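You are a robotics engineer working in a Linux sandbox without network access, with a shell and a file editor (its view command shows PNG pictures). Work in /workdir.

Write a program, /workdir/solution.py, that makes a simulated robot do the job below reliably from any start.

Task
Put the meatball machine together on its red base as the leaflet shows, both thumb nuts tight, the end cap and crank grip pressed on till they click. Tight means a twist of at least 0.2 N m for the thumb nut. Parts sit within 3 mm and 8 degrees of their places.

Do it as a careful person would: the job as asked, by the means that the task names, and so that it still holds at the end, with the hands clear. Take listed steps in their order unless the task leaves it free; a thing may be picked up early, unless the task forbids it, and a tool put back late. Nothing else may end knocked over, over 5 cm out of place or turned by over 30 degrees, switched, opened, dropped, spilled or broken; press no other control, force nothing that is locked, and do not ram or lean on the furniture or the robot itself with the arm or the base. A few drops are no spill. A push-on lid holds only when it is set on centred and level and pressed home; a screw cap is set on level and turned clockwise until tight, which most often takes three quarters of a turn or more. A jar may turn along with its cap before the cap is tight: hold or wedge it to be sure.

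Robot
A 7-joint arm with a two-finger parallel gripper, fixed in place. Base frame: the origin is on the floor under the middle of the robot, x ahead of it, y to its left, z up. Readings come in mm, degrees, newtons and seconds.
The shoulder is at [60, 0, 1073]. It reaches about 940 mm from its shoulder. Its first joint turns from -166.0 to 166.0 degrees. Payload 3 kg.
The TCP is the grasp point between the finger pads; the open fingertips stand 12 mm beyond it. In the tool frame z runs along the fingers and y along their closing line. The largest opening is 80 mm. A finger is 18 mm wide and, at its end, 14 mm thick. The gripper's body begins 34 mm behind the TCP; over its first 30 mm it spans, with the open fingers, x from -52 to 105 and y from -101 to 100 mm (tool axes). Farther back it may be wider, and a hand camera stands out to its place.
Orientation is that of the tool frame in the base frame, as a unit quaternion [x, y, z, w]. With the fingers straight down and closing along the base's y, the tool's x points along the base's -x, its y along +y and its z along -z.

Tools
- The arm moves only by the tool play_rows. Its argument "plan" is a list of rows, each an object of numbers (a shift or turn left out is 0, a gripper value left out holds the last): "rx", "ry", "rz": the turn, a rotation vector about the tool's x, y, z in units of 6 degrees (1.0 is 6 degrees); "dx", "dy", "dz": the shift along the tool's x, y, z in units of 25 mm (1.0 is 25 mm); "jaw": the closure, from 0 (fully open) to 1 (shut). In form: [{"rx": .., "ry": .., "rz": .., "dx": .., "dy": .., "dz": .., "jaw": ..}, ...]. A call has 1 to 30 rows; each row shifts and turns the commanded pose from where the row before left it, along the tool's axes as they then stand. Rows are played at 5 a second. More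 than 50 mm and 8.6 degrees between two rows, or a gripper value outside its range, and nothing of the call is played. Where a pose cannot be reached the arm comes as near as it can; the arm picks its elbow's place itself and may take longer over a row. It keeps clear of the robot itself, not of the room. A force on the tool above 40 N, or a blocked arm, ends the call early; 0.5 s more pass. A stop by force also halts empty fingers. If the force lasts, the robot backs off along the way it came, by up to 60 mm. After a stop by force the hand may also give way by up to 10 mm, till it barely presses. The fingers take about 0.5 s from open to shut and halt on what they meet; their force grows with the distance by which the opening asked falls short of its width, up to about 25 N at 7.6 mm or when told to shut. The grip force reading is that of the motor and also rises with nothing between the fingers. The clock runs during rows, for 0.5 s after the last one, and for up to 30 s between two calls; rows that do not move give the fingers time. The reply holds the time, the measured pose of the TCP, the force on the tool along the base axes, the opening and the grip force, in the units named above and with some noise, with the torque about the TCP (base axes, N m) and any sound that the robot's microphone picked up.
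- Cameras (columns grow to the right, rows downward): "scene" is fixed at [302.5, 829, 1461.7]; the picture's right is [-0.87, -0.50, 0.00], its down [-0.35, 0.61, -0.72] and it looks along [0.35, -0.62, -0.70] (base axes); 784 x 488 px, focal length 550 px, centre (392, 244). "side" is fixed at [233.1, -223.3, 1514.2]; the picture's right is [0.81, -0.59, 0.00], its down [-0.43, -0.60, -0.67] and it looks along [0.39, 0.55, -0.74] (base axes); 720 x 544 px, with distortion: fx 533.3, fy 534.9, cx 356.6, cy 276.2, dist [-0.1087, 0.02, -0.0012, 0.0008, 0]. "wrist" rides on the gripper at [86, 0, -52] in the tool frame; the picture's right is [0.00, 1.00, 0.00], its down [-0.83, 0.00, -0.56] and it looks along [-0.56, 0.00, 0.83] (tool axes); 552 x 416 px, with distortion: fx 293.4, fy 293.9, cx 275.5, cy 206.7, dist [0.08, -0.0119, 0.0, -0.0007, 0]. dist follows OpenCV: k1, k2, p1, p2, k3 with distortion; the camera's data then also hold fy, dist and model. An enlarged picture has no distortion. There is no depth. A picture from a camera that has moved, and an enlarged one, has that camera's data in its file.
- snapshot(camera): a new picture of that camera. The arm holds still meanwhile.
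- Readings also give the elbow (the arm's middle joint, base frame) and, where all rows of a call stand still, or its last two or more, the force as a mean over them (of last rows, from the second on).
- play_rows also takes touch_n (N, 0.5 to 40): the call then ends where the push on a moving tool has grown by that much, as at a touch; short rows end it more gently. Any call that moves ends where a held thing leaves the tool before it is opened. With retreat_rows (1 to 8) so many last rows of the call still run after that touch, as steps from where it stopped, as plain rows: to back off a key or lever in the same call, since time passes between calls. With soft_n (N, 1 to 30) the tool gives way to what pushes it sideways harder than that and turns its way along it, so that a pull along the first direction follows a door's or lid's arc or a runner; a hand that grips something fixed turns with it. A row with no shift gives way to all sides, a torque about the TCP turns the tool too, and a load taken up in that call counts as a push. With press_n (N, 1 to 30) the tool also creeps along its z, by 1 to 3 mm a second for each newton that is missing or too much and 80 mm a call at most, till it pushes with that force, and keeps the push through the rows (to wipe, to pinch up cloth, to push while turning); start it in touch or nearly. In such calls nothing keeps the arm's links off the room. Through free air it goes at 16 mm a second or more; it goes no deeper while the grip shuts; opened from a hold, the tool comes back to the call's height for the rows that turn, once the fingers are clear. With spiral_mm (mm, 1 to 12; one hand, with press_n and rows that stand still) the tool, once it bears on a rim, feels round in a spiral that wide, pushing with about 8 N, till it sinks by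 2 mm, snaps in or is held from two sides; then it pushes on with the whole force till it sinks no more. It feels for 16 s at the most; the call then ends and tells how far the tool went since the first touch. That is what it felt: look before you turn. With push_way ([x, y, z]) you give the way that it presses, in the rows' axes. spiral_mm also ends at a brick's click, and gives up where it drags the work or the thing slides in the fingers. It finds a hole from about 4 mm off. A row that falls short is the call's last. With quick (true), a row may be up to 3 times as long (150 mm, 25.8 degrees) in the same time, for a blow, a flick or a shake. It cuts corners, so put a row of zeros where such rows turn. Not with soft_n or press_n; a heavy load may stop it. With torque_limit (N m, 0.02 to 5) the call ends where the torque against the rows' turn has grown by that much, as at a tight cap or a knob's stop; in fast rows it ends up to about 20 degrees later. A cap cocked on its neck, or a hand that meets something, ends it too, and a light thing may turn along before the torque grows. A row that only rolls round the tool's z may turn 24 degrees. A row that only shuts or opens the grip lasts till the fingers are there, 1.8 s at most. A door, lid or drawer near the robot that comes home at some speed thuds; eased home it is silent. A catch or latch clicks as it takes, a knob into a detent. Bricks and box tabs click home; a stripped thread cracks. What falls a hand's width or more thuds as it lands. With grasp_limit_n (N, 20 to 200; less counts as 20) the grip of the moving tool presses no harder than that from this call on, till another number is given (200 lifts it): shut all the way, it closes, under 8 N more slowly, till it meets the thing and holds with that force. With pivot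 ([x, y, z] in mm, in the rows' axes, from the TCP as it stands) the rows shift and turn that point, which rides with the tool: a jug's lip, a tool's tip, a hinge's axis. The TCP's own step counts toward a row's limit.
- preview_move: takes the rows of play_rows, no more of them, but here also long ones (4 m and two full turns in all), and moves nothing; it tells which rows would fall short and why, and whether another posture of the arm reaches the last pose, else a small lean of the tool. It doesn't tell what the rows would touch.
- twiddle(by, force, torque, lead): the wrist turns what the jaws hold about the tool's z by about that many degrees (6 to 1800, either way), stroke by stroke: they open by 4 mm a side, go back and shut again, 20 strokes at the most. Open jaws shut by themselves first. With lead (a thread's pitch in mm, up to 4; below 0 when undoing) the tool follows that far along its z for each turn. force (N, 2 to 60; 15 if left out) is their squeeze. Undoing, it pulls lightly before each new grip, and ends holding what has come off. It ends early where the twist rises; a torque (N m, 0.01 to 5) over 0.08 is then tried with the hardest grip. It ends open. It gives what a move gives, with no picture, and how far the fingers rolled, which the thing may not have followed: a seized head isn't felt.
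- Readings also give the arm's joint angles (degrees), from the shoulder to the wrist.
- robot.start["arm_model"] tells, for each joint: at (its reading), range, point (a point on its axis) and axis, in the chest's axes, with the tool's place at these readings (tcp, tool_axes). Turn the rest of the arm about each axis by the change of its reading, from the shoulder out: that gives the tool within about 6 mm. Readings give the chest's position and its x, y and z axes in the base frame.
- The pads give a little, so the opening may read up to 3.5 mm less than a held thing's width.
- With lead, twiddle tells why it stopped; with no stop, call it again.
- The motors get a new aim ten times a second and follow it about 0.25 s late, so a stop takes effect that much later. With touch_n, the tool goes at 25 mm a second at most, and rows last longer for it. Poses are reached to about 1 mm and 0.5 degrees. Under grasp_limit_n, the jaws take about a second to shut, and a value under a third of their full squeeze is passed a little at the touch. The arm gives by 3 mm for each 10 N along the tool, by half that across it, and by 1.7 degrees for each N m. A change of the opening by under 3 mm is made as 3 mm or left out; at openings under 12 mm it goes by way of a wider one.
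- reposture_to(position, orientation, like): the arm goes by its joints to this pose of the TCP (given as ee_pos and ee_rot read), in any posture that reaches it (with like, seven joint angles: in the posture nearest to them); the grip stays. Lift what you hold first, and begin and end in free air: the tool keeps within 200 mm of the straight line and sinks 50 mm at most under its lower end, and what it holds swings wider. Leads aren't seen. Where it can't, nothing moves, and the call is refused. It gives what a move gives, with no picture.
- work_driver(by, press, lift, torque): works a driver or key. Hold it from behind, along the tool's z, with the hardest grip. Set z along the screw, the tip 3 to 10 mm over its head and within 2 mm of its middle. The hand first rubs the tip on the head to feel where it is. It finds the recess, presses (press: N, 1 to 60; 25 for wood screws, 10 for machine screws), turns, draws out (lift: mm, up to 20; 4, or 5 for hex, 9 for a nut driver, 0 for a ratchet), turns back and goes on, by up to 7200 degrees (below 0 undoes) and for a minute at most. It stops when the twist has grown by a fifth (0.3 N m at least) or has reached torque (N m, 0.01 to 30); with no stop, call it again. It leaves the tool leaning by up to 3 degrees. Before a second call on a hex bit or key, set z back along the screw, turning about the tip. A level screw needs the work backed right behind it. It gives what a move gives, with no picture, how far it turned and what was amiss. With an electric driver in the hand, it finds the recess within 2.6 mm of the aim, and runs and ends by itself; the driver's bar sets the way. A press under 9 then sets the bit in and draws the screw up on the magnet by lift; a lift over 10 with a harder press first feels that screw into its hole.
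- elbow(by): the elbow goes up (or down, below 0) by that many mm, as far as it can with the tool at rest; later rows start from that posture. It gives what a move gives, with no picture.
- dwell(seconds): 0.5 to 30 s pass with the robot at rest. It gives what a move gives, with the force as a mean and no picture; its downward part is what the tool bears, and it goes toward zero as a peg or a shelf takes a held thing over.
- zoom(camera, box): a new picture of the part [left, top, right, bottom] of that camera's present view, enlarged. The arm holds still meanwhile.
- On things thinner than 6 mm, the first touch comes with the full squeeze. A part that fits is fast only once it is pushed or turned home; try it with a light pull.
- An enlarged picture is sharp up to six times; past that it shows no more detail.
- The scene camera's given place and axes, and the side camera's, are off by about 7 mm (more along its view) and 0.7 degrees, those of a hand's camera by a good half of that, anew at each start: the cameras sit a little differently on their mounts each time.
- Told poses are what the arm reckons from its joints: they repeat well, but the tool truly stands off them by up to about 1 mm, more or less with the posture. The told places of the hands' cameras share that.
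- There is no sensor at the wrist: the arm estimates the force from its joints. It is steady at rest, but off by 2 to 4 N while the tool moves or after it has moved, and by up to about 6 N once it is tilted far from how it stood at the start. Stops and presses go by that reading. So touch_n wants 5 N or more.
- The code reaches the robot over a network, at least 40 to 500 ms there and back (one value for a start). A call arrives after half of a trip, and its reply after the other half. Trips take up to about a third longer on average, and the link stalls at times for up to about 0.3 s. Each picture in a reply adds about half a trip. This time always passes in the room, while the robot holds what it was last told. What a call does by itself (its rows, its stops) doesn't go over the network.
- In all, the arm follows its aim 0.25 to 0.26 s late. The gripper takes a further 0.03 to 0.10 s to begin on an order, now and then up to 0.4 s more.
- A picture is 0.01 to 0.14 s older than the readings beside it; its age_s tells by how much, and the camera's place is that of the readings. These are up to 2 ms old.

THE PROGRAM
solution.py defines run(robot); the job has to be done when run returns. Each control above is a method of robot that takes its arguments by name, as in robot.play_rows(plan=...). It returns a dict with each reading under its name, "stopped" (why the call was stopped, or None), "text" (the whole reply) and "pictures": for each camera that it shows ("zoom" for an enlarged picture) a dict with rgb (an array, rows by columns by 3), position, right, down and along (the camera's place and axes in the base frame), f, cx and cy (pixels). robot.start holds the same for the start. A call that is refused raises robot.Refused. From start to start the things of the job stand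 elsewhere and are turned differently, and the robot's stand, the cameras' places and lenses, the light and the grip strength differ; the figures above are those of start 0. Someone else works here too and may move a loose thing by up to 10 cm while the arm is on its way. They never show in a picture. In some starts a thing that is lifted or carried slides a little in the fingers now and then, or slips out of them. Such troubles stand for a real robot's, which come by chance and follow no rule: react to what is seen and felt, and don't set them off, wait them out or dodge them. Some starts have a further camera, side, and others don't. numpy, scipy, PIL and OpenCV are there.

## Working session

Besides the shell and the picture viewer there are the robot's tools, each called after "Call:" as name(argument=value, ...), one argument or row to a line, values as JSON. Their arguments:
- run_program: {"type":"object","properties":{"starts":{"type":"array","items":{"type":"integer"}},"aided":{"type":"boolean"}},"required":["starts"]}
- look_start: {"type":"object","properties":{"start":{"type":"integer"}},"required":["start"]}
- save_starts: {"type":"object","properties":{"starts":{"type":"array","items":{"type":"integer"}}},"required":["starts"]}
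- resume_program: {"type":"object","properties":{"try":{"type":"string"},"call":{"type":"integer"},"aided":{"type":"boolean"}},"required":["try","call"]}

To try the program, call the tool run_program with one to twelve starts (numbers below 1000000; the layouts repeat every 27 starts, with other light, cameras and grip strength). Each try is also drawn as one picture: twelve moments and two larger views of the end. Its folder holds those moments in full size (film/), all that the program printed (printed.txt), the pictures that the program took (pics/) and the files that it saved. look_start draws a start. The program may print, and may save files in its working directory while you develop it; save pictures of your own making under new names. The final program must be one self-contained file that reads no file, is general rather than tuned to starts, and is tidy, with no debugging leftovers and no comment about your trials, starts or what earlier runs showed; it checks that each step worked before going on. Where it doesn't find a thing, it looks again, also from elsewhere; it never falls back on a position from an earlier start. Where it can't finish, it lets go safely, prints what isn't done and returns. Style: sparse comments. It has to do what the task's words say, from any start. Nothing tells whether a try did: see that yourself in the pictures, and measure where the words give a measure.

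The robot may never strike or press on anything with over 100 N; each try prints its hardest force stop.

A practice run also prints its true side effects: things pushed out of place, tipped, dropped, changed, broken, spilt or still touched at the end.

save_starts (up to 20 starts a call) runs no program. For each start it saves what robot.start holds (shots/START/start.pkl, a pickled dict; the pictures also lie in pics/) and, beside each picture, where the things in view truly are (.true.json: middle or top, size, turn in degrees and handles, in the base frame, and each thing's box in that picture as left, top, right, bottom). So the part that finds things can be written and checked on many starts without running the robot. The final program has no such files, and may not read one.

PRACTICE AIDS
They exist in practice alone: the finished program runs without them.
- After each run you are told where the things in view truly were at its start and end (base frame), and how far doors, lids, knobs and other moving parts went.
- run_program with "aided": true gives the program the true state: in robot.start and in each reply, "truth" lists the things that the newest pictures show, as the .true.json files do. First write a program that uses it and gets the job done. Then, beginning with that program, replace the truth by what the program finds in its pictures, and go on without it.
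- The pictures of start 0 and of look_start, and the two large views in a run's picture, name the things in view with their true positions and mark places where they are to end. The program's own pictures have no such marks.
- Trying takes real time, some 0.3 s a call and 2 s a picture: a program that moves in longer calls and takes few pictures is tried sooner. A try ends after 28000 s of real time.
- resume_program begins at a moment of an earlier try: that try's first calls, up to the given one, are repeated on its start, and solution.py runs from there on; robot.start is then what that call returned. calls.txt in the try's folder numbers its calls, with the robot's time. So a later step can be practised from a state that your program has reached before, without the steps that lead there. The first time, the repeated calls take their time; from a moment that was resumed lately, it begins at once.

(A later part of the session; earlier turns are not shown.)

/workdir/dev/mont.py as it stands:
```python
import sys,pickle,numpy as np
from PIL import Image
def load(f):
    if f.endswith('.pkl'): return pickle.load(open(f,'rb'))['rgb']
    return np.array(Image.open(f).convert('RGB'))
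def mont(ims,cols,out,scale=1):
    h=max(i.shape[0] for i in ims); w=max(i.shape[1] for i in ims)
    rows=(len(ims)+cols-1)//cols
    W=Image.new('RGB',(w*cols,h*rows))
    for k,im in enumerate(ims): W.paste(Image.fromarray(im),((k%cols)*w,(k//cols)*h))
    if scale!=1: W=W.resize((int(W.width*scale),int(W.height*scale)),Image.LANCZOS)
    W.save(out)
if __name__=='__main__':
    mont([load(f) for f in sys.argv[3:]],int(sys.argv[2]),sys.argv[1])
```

View /tmp/m0.png

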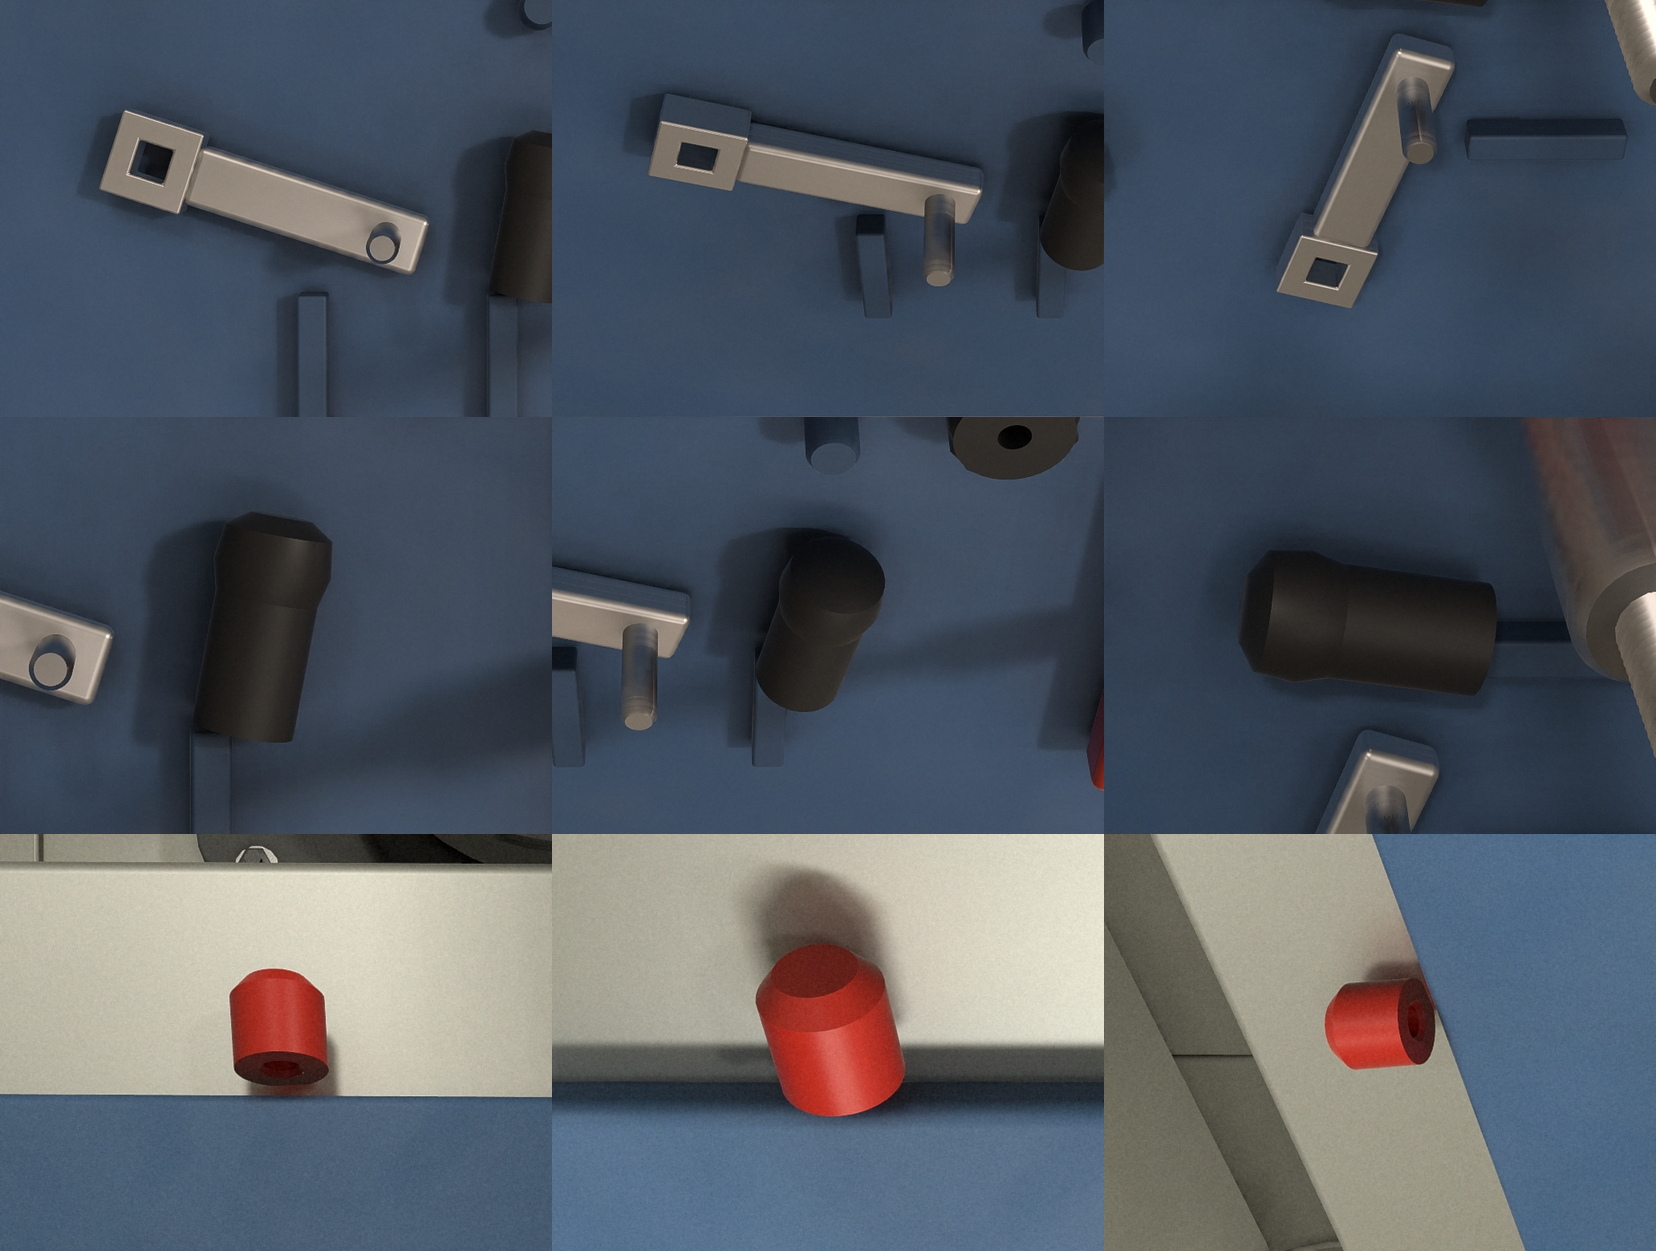

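View /tmp/m1.png

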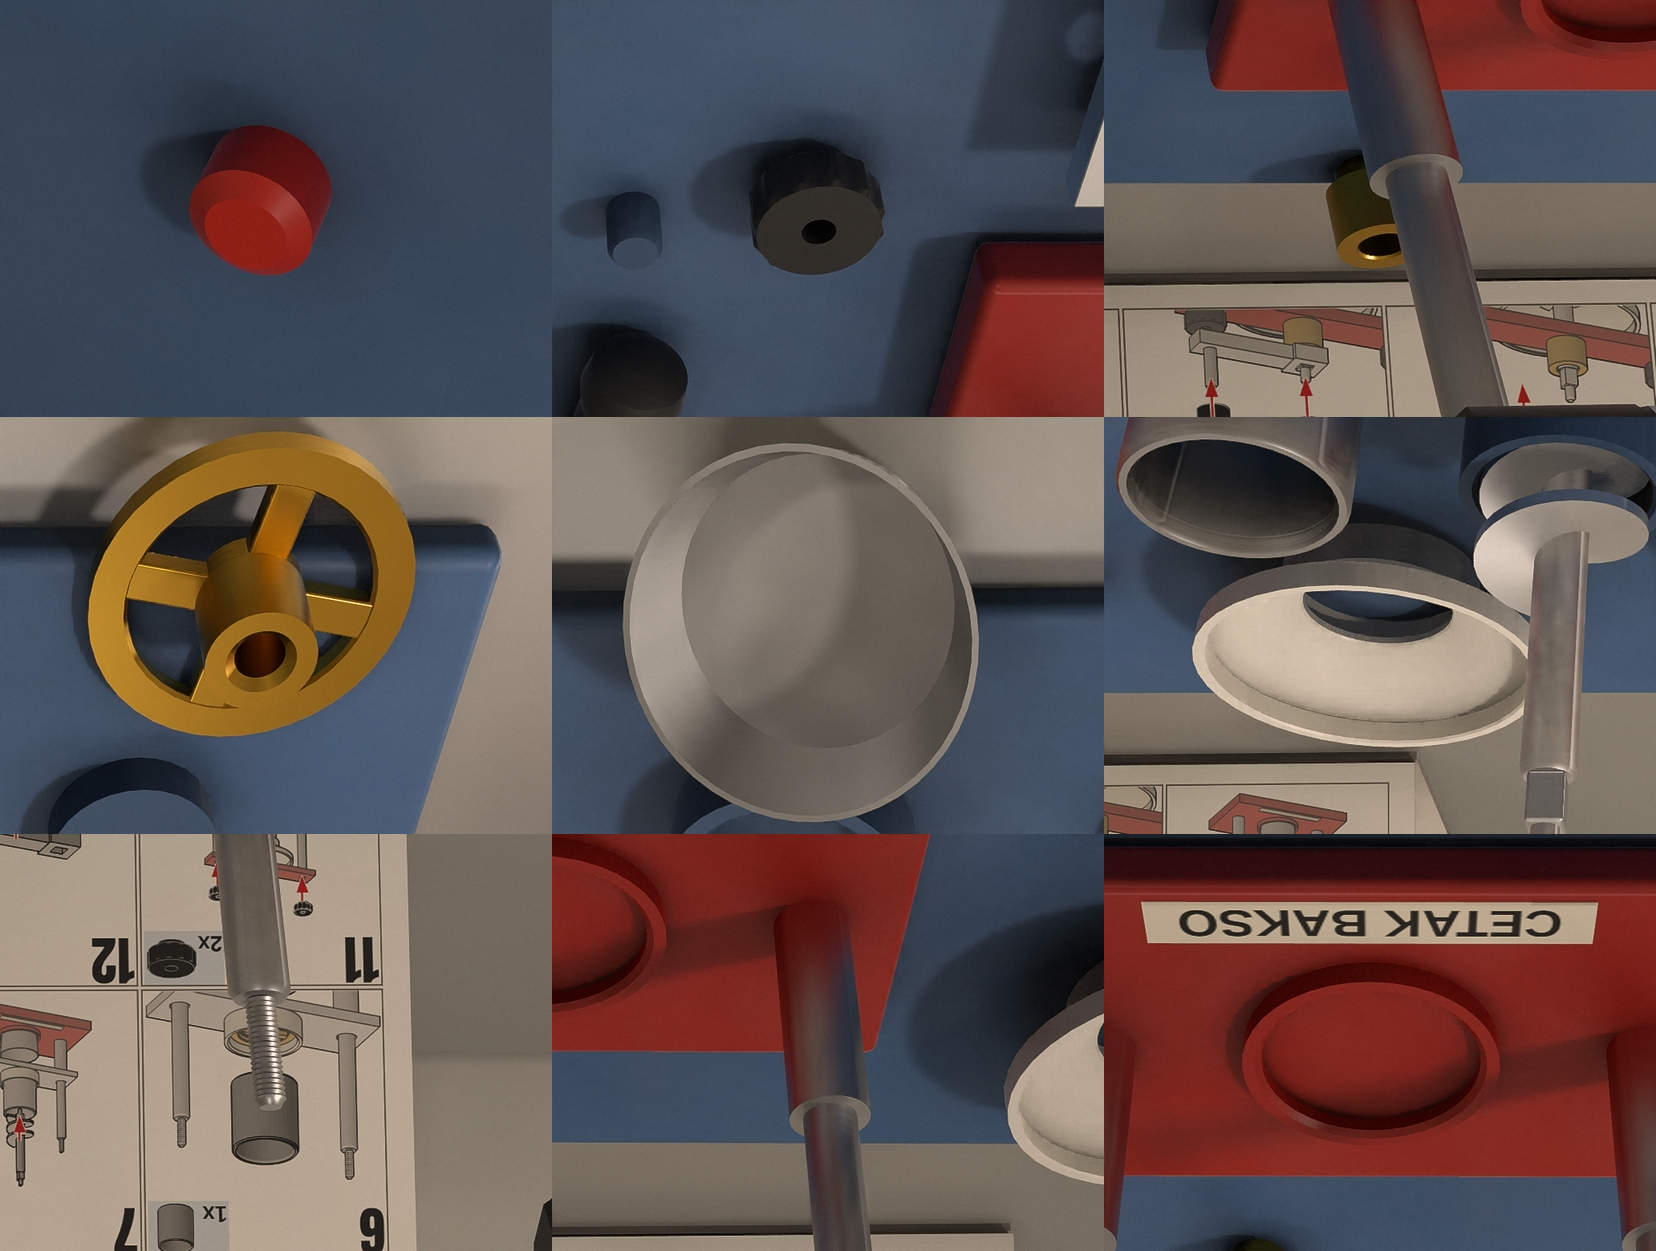

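```bash
cd /workdir
cat > dev/p0_head.py <<'E'
"""Puts the meatball machine together. Lengths are in mm, angles in degrees, poses are 4x4 matrices."""
import math

import cv2
import numpy as np
from scipy.spatial.transform import Rotation

EX, EY, EZ = np.eye(3)


def unit(v):
    v = np.asarray(v, float)
    return v / np.maximum(np.linalg.norm(v, axis=-1, keepdims=True), 1e-12)


def frame(rot=None, at=(0, 0, 0)):
    pose = np.eye(4)
    if rot is not None:
        pose[:3, :3] = rot
    pose[:3, 3] = at
    return pose


def shift(x, y=None, z=None):
    return frame(at=x if y is None else (x, y, z))


def spin(vector):
    return frame(cv2.Rodrigues(np.asarray(vector, float))[0])


def turn(axis, degrees):
    return spin(unit(axis) * math.radians(degrees))


def inv(pose):
    return frame(pose[:3, :3].T, -pose[:3, :3].T @ pose[:3, 3])


def apply(pose, points):
    return np.asarray(points, float) @ pose[:3, :3].T + pose[:3, 3]


def rotvec(pose):
    return Rotation.from_matrix(pose[:3, :3]).as_rotvec()


def angle(a, b):
    return math.degrees(math.acos(np.clip(unit(a) @ unit(b), -1, 1)))


def swing(a, b):
    """The shortest turn that takes direction a to direction b."""
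    axis = np.cross(a, b)
    if np.linalg.norm(axis) < 1e-9:
        axis = np.cross(a, EX if abs(a[0]) < 0.9 else EY)
    return turn(axis, angle(a, b))


def about(point, pose):
    return shift(point) @ pose @ shift(-np.asarray(point, float))


def blend(a, b, share):
    pose = a @ spin(rotvec(inv(a) @ b) * share)
    pose[:3, 3] = a[:3, 3] + (b[:3, 3] - a[:3, 3]) * share
    return pose


def gap(a, b):
    return np.linalg.norm(a[:3, 3] - b[:3, 3]), math.degrees(np.linalg.norm(rotvec(inv(a) @ b)))


def heading(pose):
    return math.degrees(math.atan2(pose[1, 0], pose[0, 0]))


def wrap(degrees, period=360):
    return (degrees + period / 2) % period - period / 2


E
cat > dev/ortho.py <<'E'
import sys,pickle,numpy as np,cv2
sys.path.insert(0,'/workdir/dev')
from mont import mont
def ortho(p,c,half,n=552,X=np.eye(4),ax=((1,0,0),(0,1,0))):
    C=np.eye(4); C[:3,:3]=np.array([p['right'],p['down'],p['along']]).T; C[:3,3]=p['position']; C=C@X
    g=(np.arange(n)-(n-1)/2)*2*half/n
    P=np.array(c,float)+g[None,:,None]*np.array(ax[0])-g[:,None,None]*np.array(ax[1])
    q=(P-C[:3,3])@C[:3,:3]
    u=q[...,0]/q[...,2]*p['f']+p['cx']; v=q[...,1]/q[...,2]*p.get('fy',p['f'])+p['cy']
    im=cv2.remap(p['rgb'],u.astype('f4'),v.astype('f4'),cv2.INTER_CUBIC).copy()
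    st=5 if half<50 else 10
    for t in range(-int(half//st)*st,int(half)+1,st):
        k=int(round(t*n/2/half+(n-1)/2)); L=8 if t%(2*st) else 14
        cv2.line(im,(k,n//2-L//3),(k,n//2+L//3),(0,255,0)); cv2.line(im,(n//2-L//3,k),(n//2+L//3,k),(0,255,0))
    return im
if __name__=='__main__':
    L=lambda n:pickle.load(open(f'/workdir/runs/004_start9/{n}.pkl','rb'))
    mont([ortho(L('B0_carrier'),[468,210,770],90,800),ortho(L('B0_bridge'),[402,210,770],90,800)],2,'/tmp/m0.png')
E
python3 dev/ortho.py
```

```text
(no output)
```

View /tmp/m0.png

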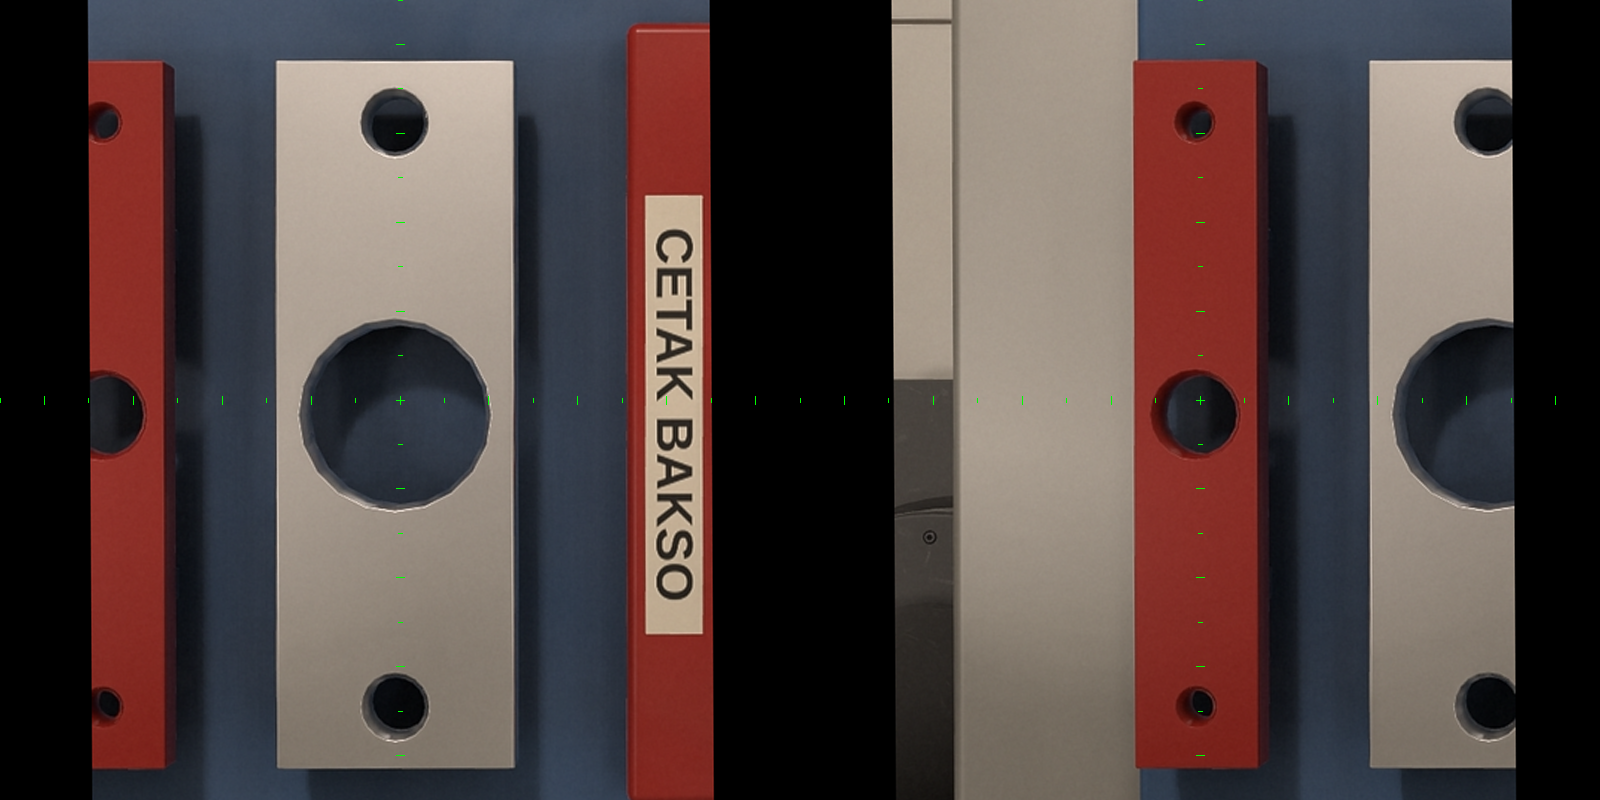

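```bash
cd /workdir; cat > dev/p1_solids.py <<'E'
# ---------------------------------------------------------------- solids

def segment_points(a, b, step):
    a, b = np.asarray(a, float), np.asarray(b, float)
    n = max(1, round(np.linalg.norm(b - a) / step))
    return a + ((np.arange(n) + 0.5) / n)[:, None] * (b - a), np.tile(unit(b - a), (n, 1))


class Lathe:
    """A solid of revolution about z. Its (r, z) outline runs outward along the bottom, then up."""
    CELL, RIM = 0.1, 4

    def __init__(self, outline, at=(0, 0), smooth=()):
        self.outline, self.at, self.smooth = np.array(outline, float), np.array([*at, 0.0]), smooth
        self.radius, self.top = self.outline.max(0)
        self.bottom = self.outline[:, 1].min()
        self.lo = self.at + (-self.radius, -self.radius, self.bottom)
        self.hi = self.at + (self.radius, self.radius, self.top)
        self.corner = np.array([-self.radius - self.RIM, self.bottom - self.RIM])
        size = np.array([2 * self.radius, self.top - self.bottom]) + 2 * self.RIM
        mask = np.zeros((size[::-1] / self.CELL).astype(int) + 1, np.uint8)
        for side in (1, -1):
            cv2.fillPoly(mask, [np.round((self.outline * (side, 1) - self.corner) / self.CELL).astype(np.int32)], 1)
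        self.table = self.CELL * (cv2.distanceTransform(1 - mask, cv2.DIST_L2, 5)
                                  - np.maximum(cv2.distanceTransform(mask, cv2.DIST_L2, 5) - 1, 0))

    def distance(self, p):
        r, z = np.hypot(p[..., 0] - self.at[0], p[..., 1] - self.at[1]), p[..., 2]
        rc = np.minimum(r, self.radius + self.RIM - self.CELL)
        zc = np.clip(z, self.bottom - self.RIM, self.top + self.RIM - self.CELL)
        near = self.table[((zc - self.corner[1]) / self.CELL + 0.5).astype(int),
                          ((rc - self.corner[0]) / self.CELL + 0.5).astype(int)]
        return near + np.hypot(r - rc, z - zc)

    def creases(self, step):
        for i, (r, z) in enumerate(self.outline):
            if r > 0 and i not in self.smooth:
                a = np.linspace(0, 2 * np.pi, max(8, round(2 * np.pi * r / step)), endpoint=False)
                yield (self.at + np.c_[r * np.cos(a), r * np.sin(a), np.full(len(a), z)],
                       np.c_[-np.sin(a), np.cos(a), 0 * a])

    def limbs(self, eye, step):
        x, y, height = eye - self.at
        for (r0, z0), (r1, z1) in zip(self.outline, np.roll(self.outline, -1, 0)):
            if z1 - z0 < max(0.5, step / 2):
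                continue
            cosine = (r0 + (r0 - r1) / (z1 - z0) * (z0 - height)) / max(math.hypot(x, y), 1e-6)
            if abs(cosine) < 0.98:
                for side in (1, -1):
                    a = math.atan2(y, x) + side * math.acos(cosine)
                    c, s = math.cos(a), math.sin(a)
                    yield segment_points(self.at + (r0 * c, r0 * s, z0), self.at + (r1 * c, r1 * s, z1), step)


class Block:
    def __init__(self, lo, hi):
        self.lo, self.hi = np.array(lo, float), np.array(hi, float)

    def distance(self, p):
        d = np.abs(p - (self.lo + self.hi) / 2) - (self.hi - self.lo) / 2
        x, y, z = d[..., 0], d[..., 1], d[..., 2]
        outside = np.sqrt(np.maximum(x, 0) ** 2 + np.maximum(y, 0) ** 2 + np.maximum(z, 0) ** 2)
        return outside + np.minimum(np.maximum(np.maximum(x, y), z), 0)

    def creases(self, step):
        for axis in range(3):
            for picks in ((0, 0), (0, 1), (1, 0), (1, 1)):
                a = np.where(np.insert(picks, axis, 0), self.hi, self.lo)
                yield segment_points(a, np.where(np.insert(picks, axis, 1), self.hi, self.lo), step)

    def limbs(self, eye, step):
        return ()


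class Flight:
    """The right-handed blade of an auger."""

    def __init__(self, radius, start, pitch, turns, thickness, phase):
        self.radius, self.start, self.pitch, self.turns = radius, start, pitch, turns
        self.half, self.phase = thickness / 2, math.radians(phase)
        self.lo = np.array([-radius, -radius, start - self.half])
        self.hi = np.array([radius, radius, start + pitch * turns + self.half])

    def distance(self, p):
        share = (np.arctan2(p[..., 1], p[..., 0]) - self.phase) / (2 * np.pi) % 1
        lap = np.clip(np.round((p[..., 2] - self.start) / self.pitch - share), 0, np.floor(self.turns - share))
        off = np.abs(p[..., 2] - self.start - (lap + share) * self.pitch) - self.half
        out = np.hypot(p[..., 0], p[..., 1]) - self.radius
        return np.hypot(np.maximum(off, 0), np.maximum(out, 0)) + np.minimum(np.maximum(off, out), 0)

    def creases(self, step):
        t = np.linspace(1e-3, self.turns - 1e-3, round(2 * np.pi * self.radius * self.turns / step))
        a = 2 * np.pi * t + self.phase
        along = unit(np.c_[-np.sin(a), np.cos(a), np.full(len(t), self.pitch / (2 * np.pi * self.radius))])
        for side in (self.half, -self.half):
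            rim = np.c_[self.radius * np.cos(a), self.radius * np.sin(a), self.start + t * self.pitch + side]
            yield rim, along
            for end in rim[[0, -1]]:
                yield segment_points(end * (0, 0, 1), end, step)

    def limbs(self, eye, step):
        return ()


class Shape:
    def __init__(self, solids, holes=()):
        self.solids, self.holes = solids, holes
        self.lo = np.min([s.lo for s in solids], 0)
        self.hi = np.max([s.hi for s in solids], 0)
        self.middle = (self.lo + self.hi) / 2
        self.reach = np.linalg.norm(self.hi - self.lo) / 2
        self.cache = {}

    def distance(self, p):
        d = self.solids[0].distance(p)
        for solid in self.solids[1:]:
            d = np.minimum(d, solid.distance(p))
        for hole in self.holes:
            d = np.maximum(d, -hole.distance(p))
        return d

    def on_skin(self, pieces):
        pieces = list(pieces) or [(np.zeros((0, 3)), np.zeros((0, 3)))]
        points, tangents = (np.concatenate(c) for c in zip(*pieces))
        keep = np.abs(self.distance(points)) < 0.25
        return points[keep], tangents[keep]

    def edges(self, eye, step):
        """Points on the creases and on the limbs seen from the eye, with their tangents."""
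        if step not in self.cache:
            self.cache[step] = self.on_skin(c for s in (*self.solids, *self.holes) for c in s.creases(step))
        limbs = self.on_skin(c for s in self.solids for c in s.limbs(eye, step))
        return (np.concatenate(c) for c in zip(self.cache[step], limbs))

    def hides(self, points, eye):
        """Which points have this shape between them and the eye."""
        rays = unit(eye - points)
        with np.errstate(divide='ignore', invalid='ignore'):
            ends = (np.array([self.lo, self.hi])[:, None] - points) / rays
        t = np.maximum(np.nanmax(ends.min(0), 1), 0.3)
        last = np.minimum(np.nanmin(ends.max(0), 1), np.linalg.norm(eye - points, axis=1))
        hidden = np.zeros(len(points), bool)
        live = np.flatnonzero(t < last)
        for i in range(60):
            if not len(live):
                break
            d = self.distance(points[live] + rays[live] * t[live, None])
            hidden[live] = d < -0.12
            t[live] += np.maximum(d, 0.5 + 0.08 * i)
            live = live[(d >= -0.12) & (t[live] < last[live])]
        return hidden


E
cat > dev/p3_view.py <<'E'
# ---------------------------------------------------------------- fitting shapes to pictures

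class Mount:
    """How a camera really sits, relative to its told pose."""

    def __init__(self):
        self.fix = np.eye(4)


class View:
    def __init__(self, picture, mount):
        self.mount = mount
        axes = np.array([picture['right'], picture['down'], picture['along']], float).T
        self.told = frame(Rotation.from_matrix(axes).as_matrix(), picture['position'])
        self.focal = np.array([picture['f'], picture.get('fy', picture['f'])], float)
        self.centre = np.array([picture['cx'], picture['cy']], float)
        self.rgb = np.ascontiguousarray(picture['rgb'][..., :3])
        if 'dist' in picture:
            matrix = np.array([[self.focal[0], 0, self.centre[0]], [0, self.focal[1], self.centre[1]], [0, 0, 1]])
            self.rgb = cv2.undistort(self.rgb, matrix, np.array(picture['dist'], float))
        self.size = np.array(self.rgb.shape[1::-1])
        self.blockers = []
        image = np.log(cv2.GaussianBlur(self.rgb.astype(np.float32), (0, 0), 0.8) + 25)
        self.slopes = [cv2.Sobel(image, -1, 1 - k, k, ksize=3) / 8 for k in (0, 1)]
        self.grain = max(0.002, float(np.percentile(np.linalg.norm(self.slopes[0], axis=2), 40)))

    @property
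    def pose(self):
        return self.told @ self.mount.fix

    def project(self, points):
        q = apply(inv(self.pose), points)
        return q[..., :2] / np.maximum(q[..., 2:], 1) * self.focal + self.centre, q[..., 2]

    def inside(self, uv, margin=2):
        return np.all((uv > margin) & (uv < self.size - 1 - margin), -1)

    def ray(self, uv):
        xy = (np.asarray(uv, float) - self.centre) / self.focal
        return np.concatenate([xy, np.ones_like(xy[..., :1])], -1) @ self.pose[:3, :3].T

    def onto(self, uv, height):
        rays = self.ray(uv)
        return self.pose[:3, 3] + rays * ((height - self.pose[2, 3]) / rays[..., 2:])

    def outline(self, shape, pose, step, blockers=()):
        """The visible edge points of a shape: in space, in the picture, and their normals there."""
        eye = self.pose[:3, 3]
        own_eye = apply(inv(pose), eye)
        points, tangents = shape.edges(own_eye, step)
        uv, depth = self.project(apply(pose, points))
        keep = np.flatnonzero(self.inside(uv) & (depth > 10))
        keep = keep[~shape.hides(points[keep], own_eye)]
        points, tangents, uv = apply(pose, points[keep]), tangents[keep] @ pose[:3, :3].T, uv[keep]
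        keep = np.linalg.norm(np.cross(tangents, unit(points - eye)), axis=1) > 0.3
        for other, where in (*blockers, *self.blockers):
            keep[keep] = ~other.hides(apply(inv(where), points[keep]), apply(inv(where), eye))
        points, uv = points[keep], uv[keep]
        along = unit(self.project(points + 0.1 * tangents[keep])[0] - uv)
        return points, uv, along[:, ::-1] * (1, -1)

    def contrast(self, uv, normals, offsets):
        """How sharply the picture changes across each edge, at some offsets along its normal."""
        at = (uv[:, None] + normals[:, None] * offsets[:, None]).astype(np.float32)
        gx, gy = (cv2.remap(s, at, None, cv2.INTER_LINEAR) for s in self.slopes)
        nx, ny = normals[:, 0, None, None], normals[:, 1, None, None]
        across = np.linalg.norm(gx * nx + gy * ny, axis=2)
        return np.maximum(across - np.linalg.norm(gx * ny - gy * nx, axis=2), 0)

    def match(self, uv, normals, reach):
        """For each edge point the offset in pixels to the likeliest edge near it, and its clearness."""
        stride = max(1.0, reach / 14)
        offsets = np.arange(-math.ceil(reach / stride) - 1, math.ceil(reach / stride) + 2) * stride
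        g = self.contrast(uv, normals, offsets)
        left, mid, right = g[:, :-2], g[:, 1:-1], g[:, 2:]
        clear = np.clip((mid - 1.5 * self.grain) / (mid + 3 * self.grain + 0.01), 0, 1) * (mid >= left) * (mid > right)
        worth = clear * (mid + 0.01) ** 0.25 * np.exp(-2 * (offsets[1:-1] / reach) ** 2)
        pick = np.arange(len(uv)), worth.argmax(1)
        nudge = 0.5 * (left[pick] - right[pick]) / np.minimum(left[pick] - 2 * mid[pick] + right[pick], -1e-9)
        return offsets[1:-1][pick[1]] + stride * np.clip(nudge, -0.5, 0.5), clear[pick]

    def constraints(self, shape, pose, reach, step, blockers=()):
        """Edge points, the direction in which each is measured, its miss in mm, and a weight."""
        points, uv, normals = self.outline(shape, pose, step, blockers)
        if len(points) < 3:
            return np.zeros((0, 3)), np.zeros((0, 3)), np.zeros(0), np.zeros(0)
        q = apply(inv(self.pose), points)
        scale = self.focal[0] / q[:, 2]
        offsets, clear = self.match(uv, normals, max(1.6, reach * np.median(scale)))
        ways = np.c_[normals, -np.sum(normals * q[:, :2], 1) / q[:, 2]] @ self.pose[:3, :3].T
        return points, ways, offsets / scale, clear


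E
cat > dev/shapes0.py <<'E'
def bore(r,z0,z1,lo=0,hi=0,at=(0,0)):
    o=[(0,z0-1),(r+lo,z0-1),(r+lo,z0)]+([(r,z0+lo)] if lo else [])+([(r,z1-hi)] if hi else [])+[(r+hi,z1),(r+hi,z1+1),(0,z1+1)]
    return Lathe(o,at)
def mk(name,p):
    g=lambda *k:[p[i] for i in k]
    if name=='carrier': return Shape([Block((-80,-27,0),(80,27,8))],[bore(p['r'],0,8,p['c'],p['c'])]+[bore(p['h'],0,8,p['hc'],p['hc'],(s*p['x'],0)) for s in(1,-1)])
    if name=='bridge': return Shape([Block((-80,-14,0),(80,14,8))],[bore(p['r'],0,8,p['c'],p['c'])]+[bore(p['h'],0,8,p['hc'],p['hc'],(s*p['x'],0)) for s in(1,-1)])
    if name=='base':
        post=[(0,p['t']),(p['r1'],p['t']),(p['r1'],p['z1']),(p['r2'],p['z1']),(p['r2'],p['z2']-1),(p['r2']-1,p['z2']),(p['r3'],p['z2']),(p['r3'],187.5),(p['r3']-1,189),(0,189)]
        return Shape([Block((-90,-55,0),(90,55,p['t'])),Lathe([(p['ri'],p['t']),(p['ro'],p['t']),(p['ro'],p['rz']),(p['ri']+p['rc'],p['rz']),(p['ri'],p['rz']-p['rc'])])]+[Lathe(post,(s*p['x'],0)) for s in(1,-1)])
    if name=='cup': return Shape([Lathe([(0,0),(p['r0'],0),(28,34),(p['r1'],34),(p['r2'],p['f']),(0,p['f'])])])
    if name=='barrel': return Shape([Lathe([(p['ri'],0),(p['ro'],0),(p['ro'],52),(p['rc'],52),(p['ri'],p['zc'])])])
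    if name=='nozzle': return Shape([Lathe([(p['r0'],0),(p['r1'],0),(p['r2'],p['z2']),(p['r2'],p['z3']),(28,p['z3']),(28,32),(p['rc'],32),(p['r4'],p['zc']),(p['r4'],p['z4']),(p['r5'],p['z4']),(p['r5'],p['z5'])])])
    if name=='hopper': return Shape([Lathe([(p['r0'],0),(p['r1'],0),(p['r1'],p['z1']),(47,p['z2']),(47,31),(p['r3'],31),(p['r3'],p['z3']),(p['r4'],p['z4']),(p['r4'],p['z5']),(p['r0'],p['z5'])])])
    if name=='die': return Shape([Lathe([(p['ri'],0),(p['ro'],0),(p['ro'],p['t']),(p['ri'],p['t'])]),Lathe([(p['b'],0),(p['h'],0),(p['h'],18),(p['bc'],18),(p['b'],p['zc'])])])
    if name=='bush': return Shape([Lathe([(p['b'],0),(p['s'],0),(p['s'],p['z']),(12,p['z']),(12,24),(p['bc'],24),(p['b'],p['zc'])])])
    if name=='nut': return Shape([Lathe([(p['b'],0),(p['s'],0),(p['s'],p['z']),(p['r'],p['z']),(p['r'],14),(p['b'],14)])])
    if name=='cap': return Shape([Lathe([(p['b'],0),(p['r'],0),(p['r'],p['z']),(p['t'],16),(0,16),(0,11),(p['b'],11)])])
    if name=='grip': return Shape([Lathe([(p['b'],0),(p['r0'],0),(p['r1'],p['z1']),(p['r2'],p['z2']),(p['r2'],p['z3']),(p['t'],42),(0,42),(0,25),(p['b'],25)],smooth=(2,3))])
    if name=='crank': return Shape([Block((-11,-11,0),(11,11,p['h'])),Block((10,-p['w'],p['z0']),(p['L'],p['w'],p['z1'])),Lathe([(0,p['z1']),(p['r'],p['z1']),(p['r'],p['zc']),(p['rc'],p['top']),(0,p['top'])],(p['x'],0))],[Block((-p['q'],-p['q'],0),(p['q'],p['q'],p['h']+.01))])
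    if name=='spindle': return Shape([Lathe([(0,0),(p['a'],0),(p['r0'],p['z0']),(p['r0'],p['z1']),(p['r1'],p['z1']),(p['r1'],p['z2']),(p['r2'],p['z2']),(p['r2'],p['z4']),(p['b'],120),(0,120)]),Block((-p['q'],-p['q'],p['z2']),(p['q'],p['q'],p['z3'])),Flight(p['R'],p['s'],p['pitch'],p['turns'],p['th'],p['ph'])])
P0=dict(carrier=dict(r=20.6,c=1,h=6.5,hc=1.2,x=66),bridge=dict(r=9.2,c=.8,h=3.5,hc=1.1,x=66),
 base=dict(t=12,r1=8,z1=67,r2=6,z2=167,r3=3,ri=24.5,ro=27.5,rz=17,rc=1,x=66),
 cup=dict(r0=23.5,r1=27,r2=22.5,f=1.5),barrel=dict(ri=20.5,ro=24,rc=22,zc=50),
 nozzle=dict(r0=9.5,r1=12,r2=20,z2=10,z3=16,rc=25.7,r4=24.5,zc=30.5,z4=20,r5=17.5,z5=14),
 hopper=dict(r0=24.6,r1=27.5,z1=11,z2=25,r3=44.5,z3=26,r4=20.5,z4=12,z5=9),
 die=dict(ri=18,ro=24,t=4,b=3.7,h=8,bc=5,zc=16.7),bush=dict(b=6.4,s=9,z=8,bc=7.2,zc=23.2),
 nut=dict(b=3,s=8,z=4,r=12.5),cap=dict(b=3.5,r=9,z=13,t=6),grip=dict(b=4,r0=10,r1=10,z1=27,r2=11.5,z2=31,z3=38,t=8),
 crank=dict(h=12,w=8,z0=1,z1=11,L=74,r=4,zc=33,rc=3,top=34,x=66,q=4.7),
 spindle=dict(a=2,r0=3.2,z0=3,z1=10,r1=6,z2=98,r2=3.3,z4=119,b=2.4,q=4.2,z3=109,R=19.5,s=14,pitch=17,turns=2,th=3,ph=0))
E
cat > dev/geo.py <<'E'
import pickle,glob,sys
for f in ('p0_head','p1_solids','p3_view','shapes0'): exec(open(f'/workdir/dev/{f}.py').read())
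sys.path.insert(0,'/workdir/dev'); from mont import mont
np.set_printoptions(precision=2,suppress=True,linewidth=170)
def load(run,pat,m):
    V=[]
    for f in sorted(glob.glob(f'/workdir/runs/{run}/{pat}.pkl')):
        p=pickle.load(open(f,'rb'))
        if 'dist' in p: continue
        v=View(p,m); v.name=p['name']; V.append(v)
    return V
def draw(v,items,crop=None):
    S=2; im=cv2.resize(v.rgb,None,fx=S,fy=S,interpolation=cv2.INTER_CUBIC)
    for sh,T in items:
        for u in v.outline(sh,T,1.5)[1]: cv2.circle(im,tuple(np.round((u*S+.5)*4).astype(int).tolist()),3,(0,255,0),-1,cv2.LINE_AA,2)
    return cv2.resize(im,None,fx=1/S,fy=1/S,interpolation=cv2.INTER_AREA)
def calib(items,V,m,reaches,free=True):
    for reach in reaches:
        n=6+6*len(items); H=np.eye(n)*1e-6; b=np.zeros(n); E=[]
        for v in V:
            for k,(sh,T) in enumerate(items):
                P,W,e,w=v.constraints(sh,T,reach,2)
                if not len(P): continue
                w=w/(1+(e/(reach*.35))**2)**2
                J=np.zeros((len(P),n)); q=apply(inv(v.pose),P); Wc=W@v.pose[:3,:3]
                J[:,:3]=-np.cross(q,Wc); J[:,3:6]=-Wc
                if free:
                    J[:,6+6*k:9+6*k]=np.cross(P-T[:3,3],W); J[:,9+6*k:12+6*k]=W
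                H+=J.T@(J*w[:,None]); b+=J.T@(w*e); E.append(np.abs(e[w>.1]))
        d=np.linalg.solve(H,b); m.fix=m.fix@frame(spin(d[:3])[:3,:3],d[3:6])
        for k,(sh,T) in enumerate(items):
            T[:3,:3]=spin(d[6+6*k:9+6*k])[:3,:3]@T[:3,:3]; T[:3,3]+=d[9+6*k:12+6*k]
    print('fix',m.fix[:3,3],np.degrees(rotvec(m.fix)),'med',np.median(np.concatenate(E)))
def fitdims(name,p,sets,reaches,keys=None,freepose=True):
    """sets: list of (views,T)"""
    keys=list(p) if keys is None else keys
    for reach in reaches:
        sh=mk(name,p); sd=[mk(name,{**p,k:p[k]+(.3 if k not in('ph','turns') else {'ph':3,'turns':.01}[k])}) for k in keys]
        n=len(keys)+6*len(sets); H=np.diag([2.]*len(keys)+[1e3,1e3,1e3,.1,.1,.1]*len(sets)); b=np.zeros(n)
        for j,(V,T) in enumerate(sets):
            for v in V:
                P,W,e,w=v.constraints(sh,T,reach,1)
                if len(P)<5: continue
                w=w/(1+(e/(reach*.4))**2)**2
                J=np.zeros((len(P),n)); eye=apply(inv(T),v.pose[:3,3]); Q=apply(inv(T),P); Wl=W@T[:3,:3]
                from scipy.spatial import cKDTree
                for i,s2 in enumerate(sd):
                    Q2,T2=s2.edges(eye,1); dd,ii=cKDTree(Q2).query(Q); dq=Q2[ii]-Q; dq-=T2[ii]*np.sum(dq*T2[ii],1)[:,None]
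                    J[:,i]=np.sum(dq*Wl,1)*(np.linalg.norm(dq,axis=1)<1.2)/.3
                o=len(keys)+6*j
                if freepose: J[:,o:o+3]=np.cross(P-T[:3,3],W); J[:,o+3:o+6]=W
                H+=J.T@(J*w[:,None]); b+=J.T@(w*e)
        d=np.linalg.solve(H,b)
        for i,k in enumerate(keys): p[k]+=d[i]*{'ph':10,'turns':1/30}.get(k,1)
        for j,(V,T) in enumerate(sets):
            o=len(keys)+6*j; T[:3,:3]=spin(d[o:o+3])[:3,:3]@T[:3,:3]; T[:3,3]+=d[o+3:o+6]
    sg=np.sqrt(np.diag(np.linalg.inv(H)))
    print(name,', '.join(f"{k}={p[k]:.2f}"+('?' if sg[i]>.3 else '') for i,k in enumerate(keys)))
    for V,T in sets: print('   at',T[:3,3],'z',T[:3,2],'yaw %.1f'%heading(T))
def at(x,y,z,yaw=0): return shift(x,y,z)@turn(EZ,yaw)
E
cat > /tmp/g1.py <<'E'
exec(open('/workdir/dev/geo.py').read())
m=Mount(); V=load('004_start9','B*',m)+load('003_start9','*z',m)
print(len(V))
items=[(mk('carrier',P0['carrier']),at(468,210,762,-90)),(mk('bridge',P0['bridge']),at(402,210,762,-90))]
calib(items,V,m,[8,8,6,4,3,2,1.5,1,1,.7],free=False)
items.append((mk('base',P0['base']),at(575,210,750,-90)))
mont([draw(v,items) for v in V if v.name in('B0_base','B1_base','B2_base','B1_p1','B2_p1','B2_s1','B1_carrier','a2z','a3z')],3,'/tmp/m0.png')
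pickle.dump(m.fix,open('/tmp/fix9.pkl','wb'))
E
python3 /tmp/g1.py
```

```text
33
fix [ 6.11  1.06 -2.16] [-0.16 -0.43 -0.06] med 0.15938506912114475
```

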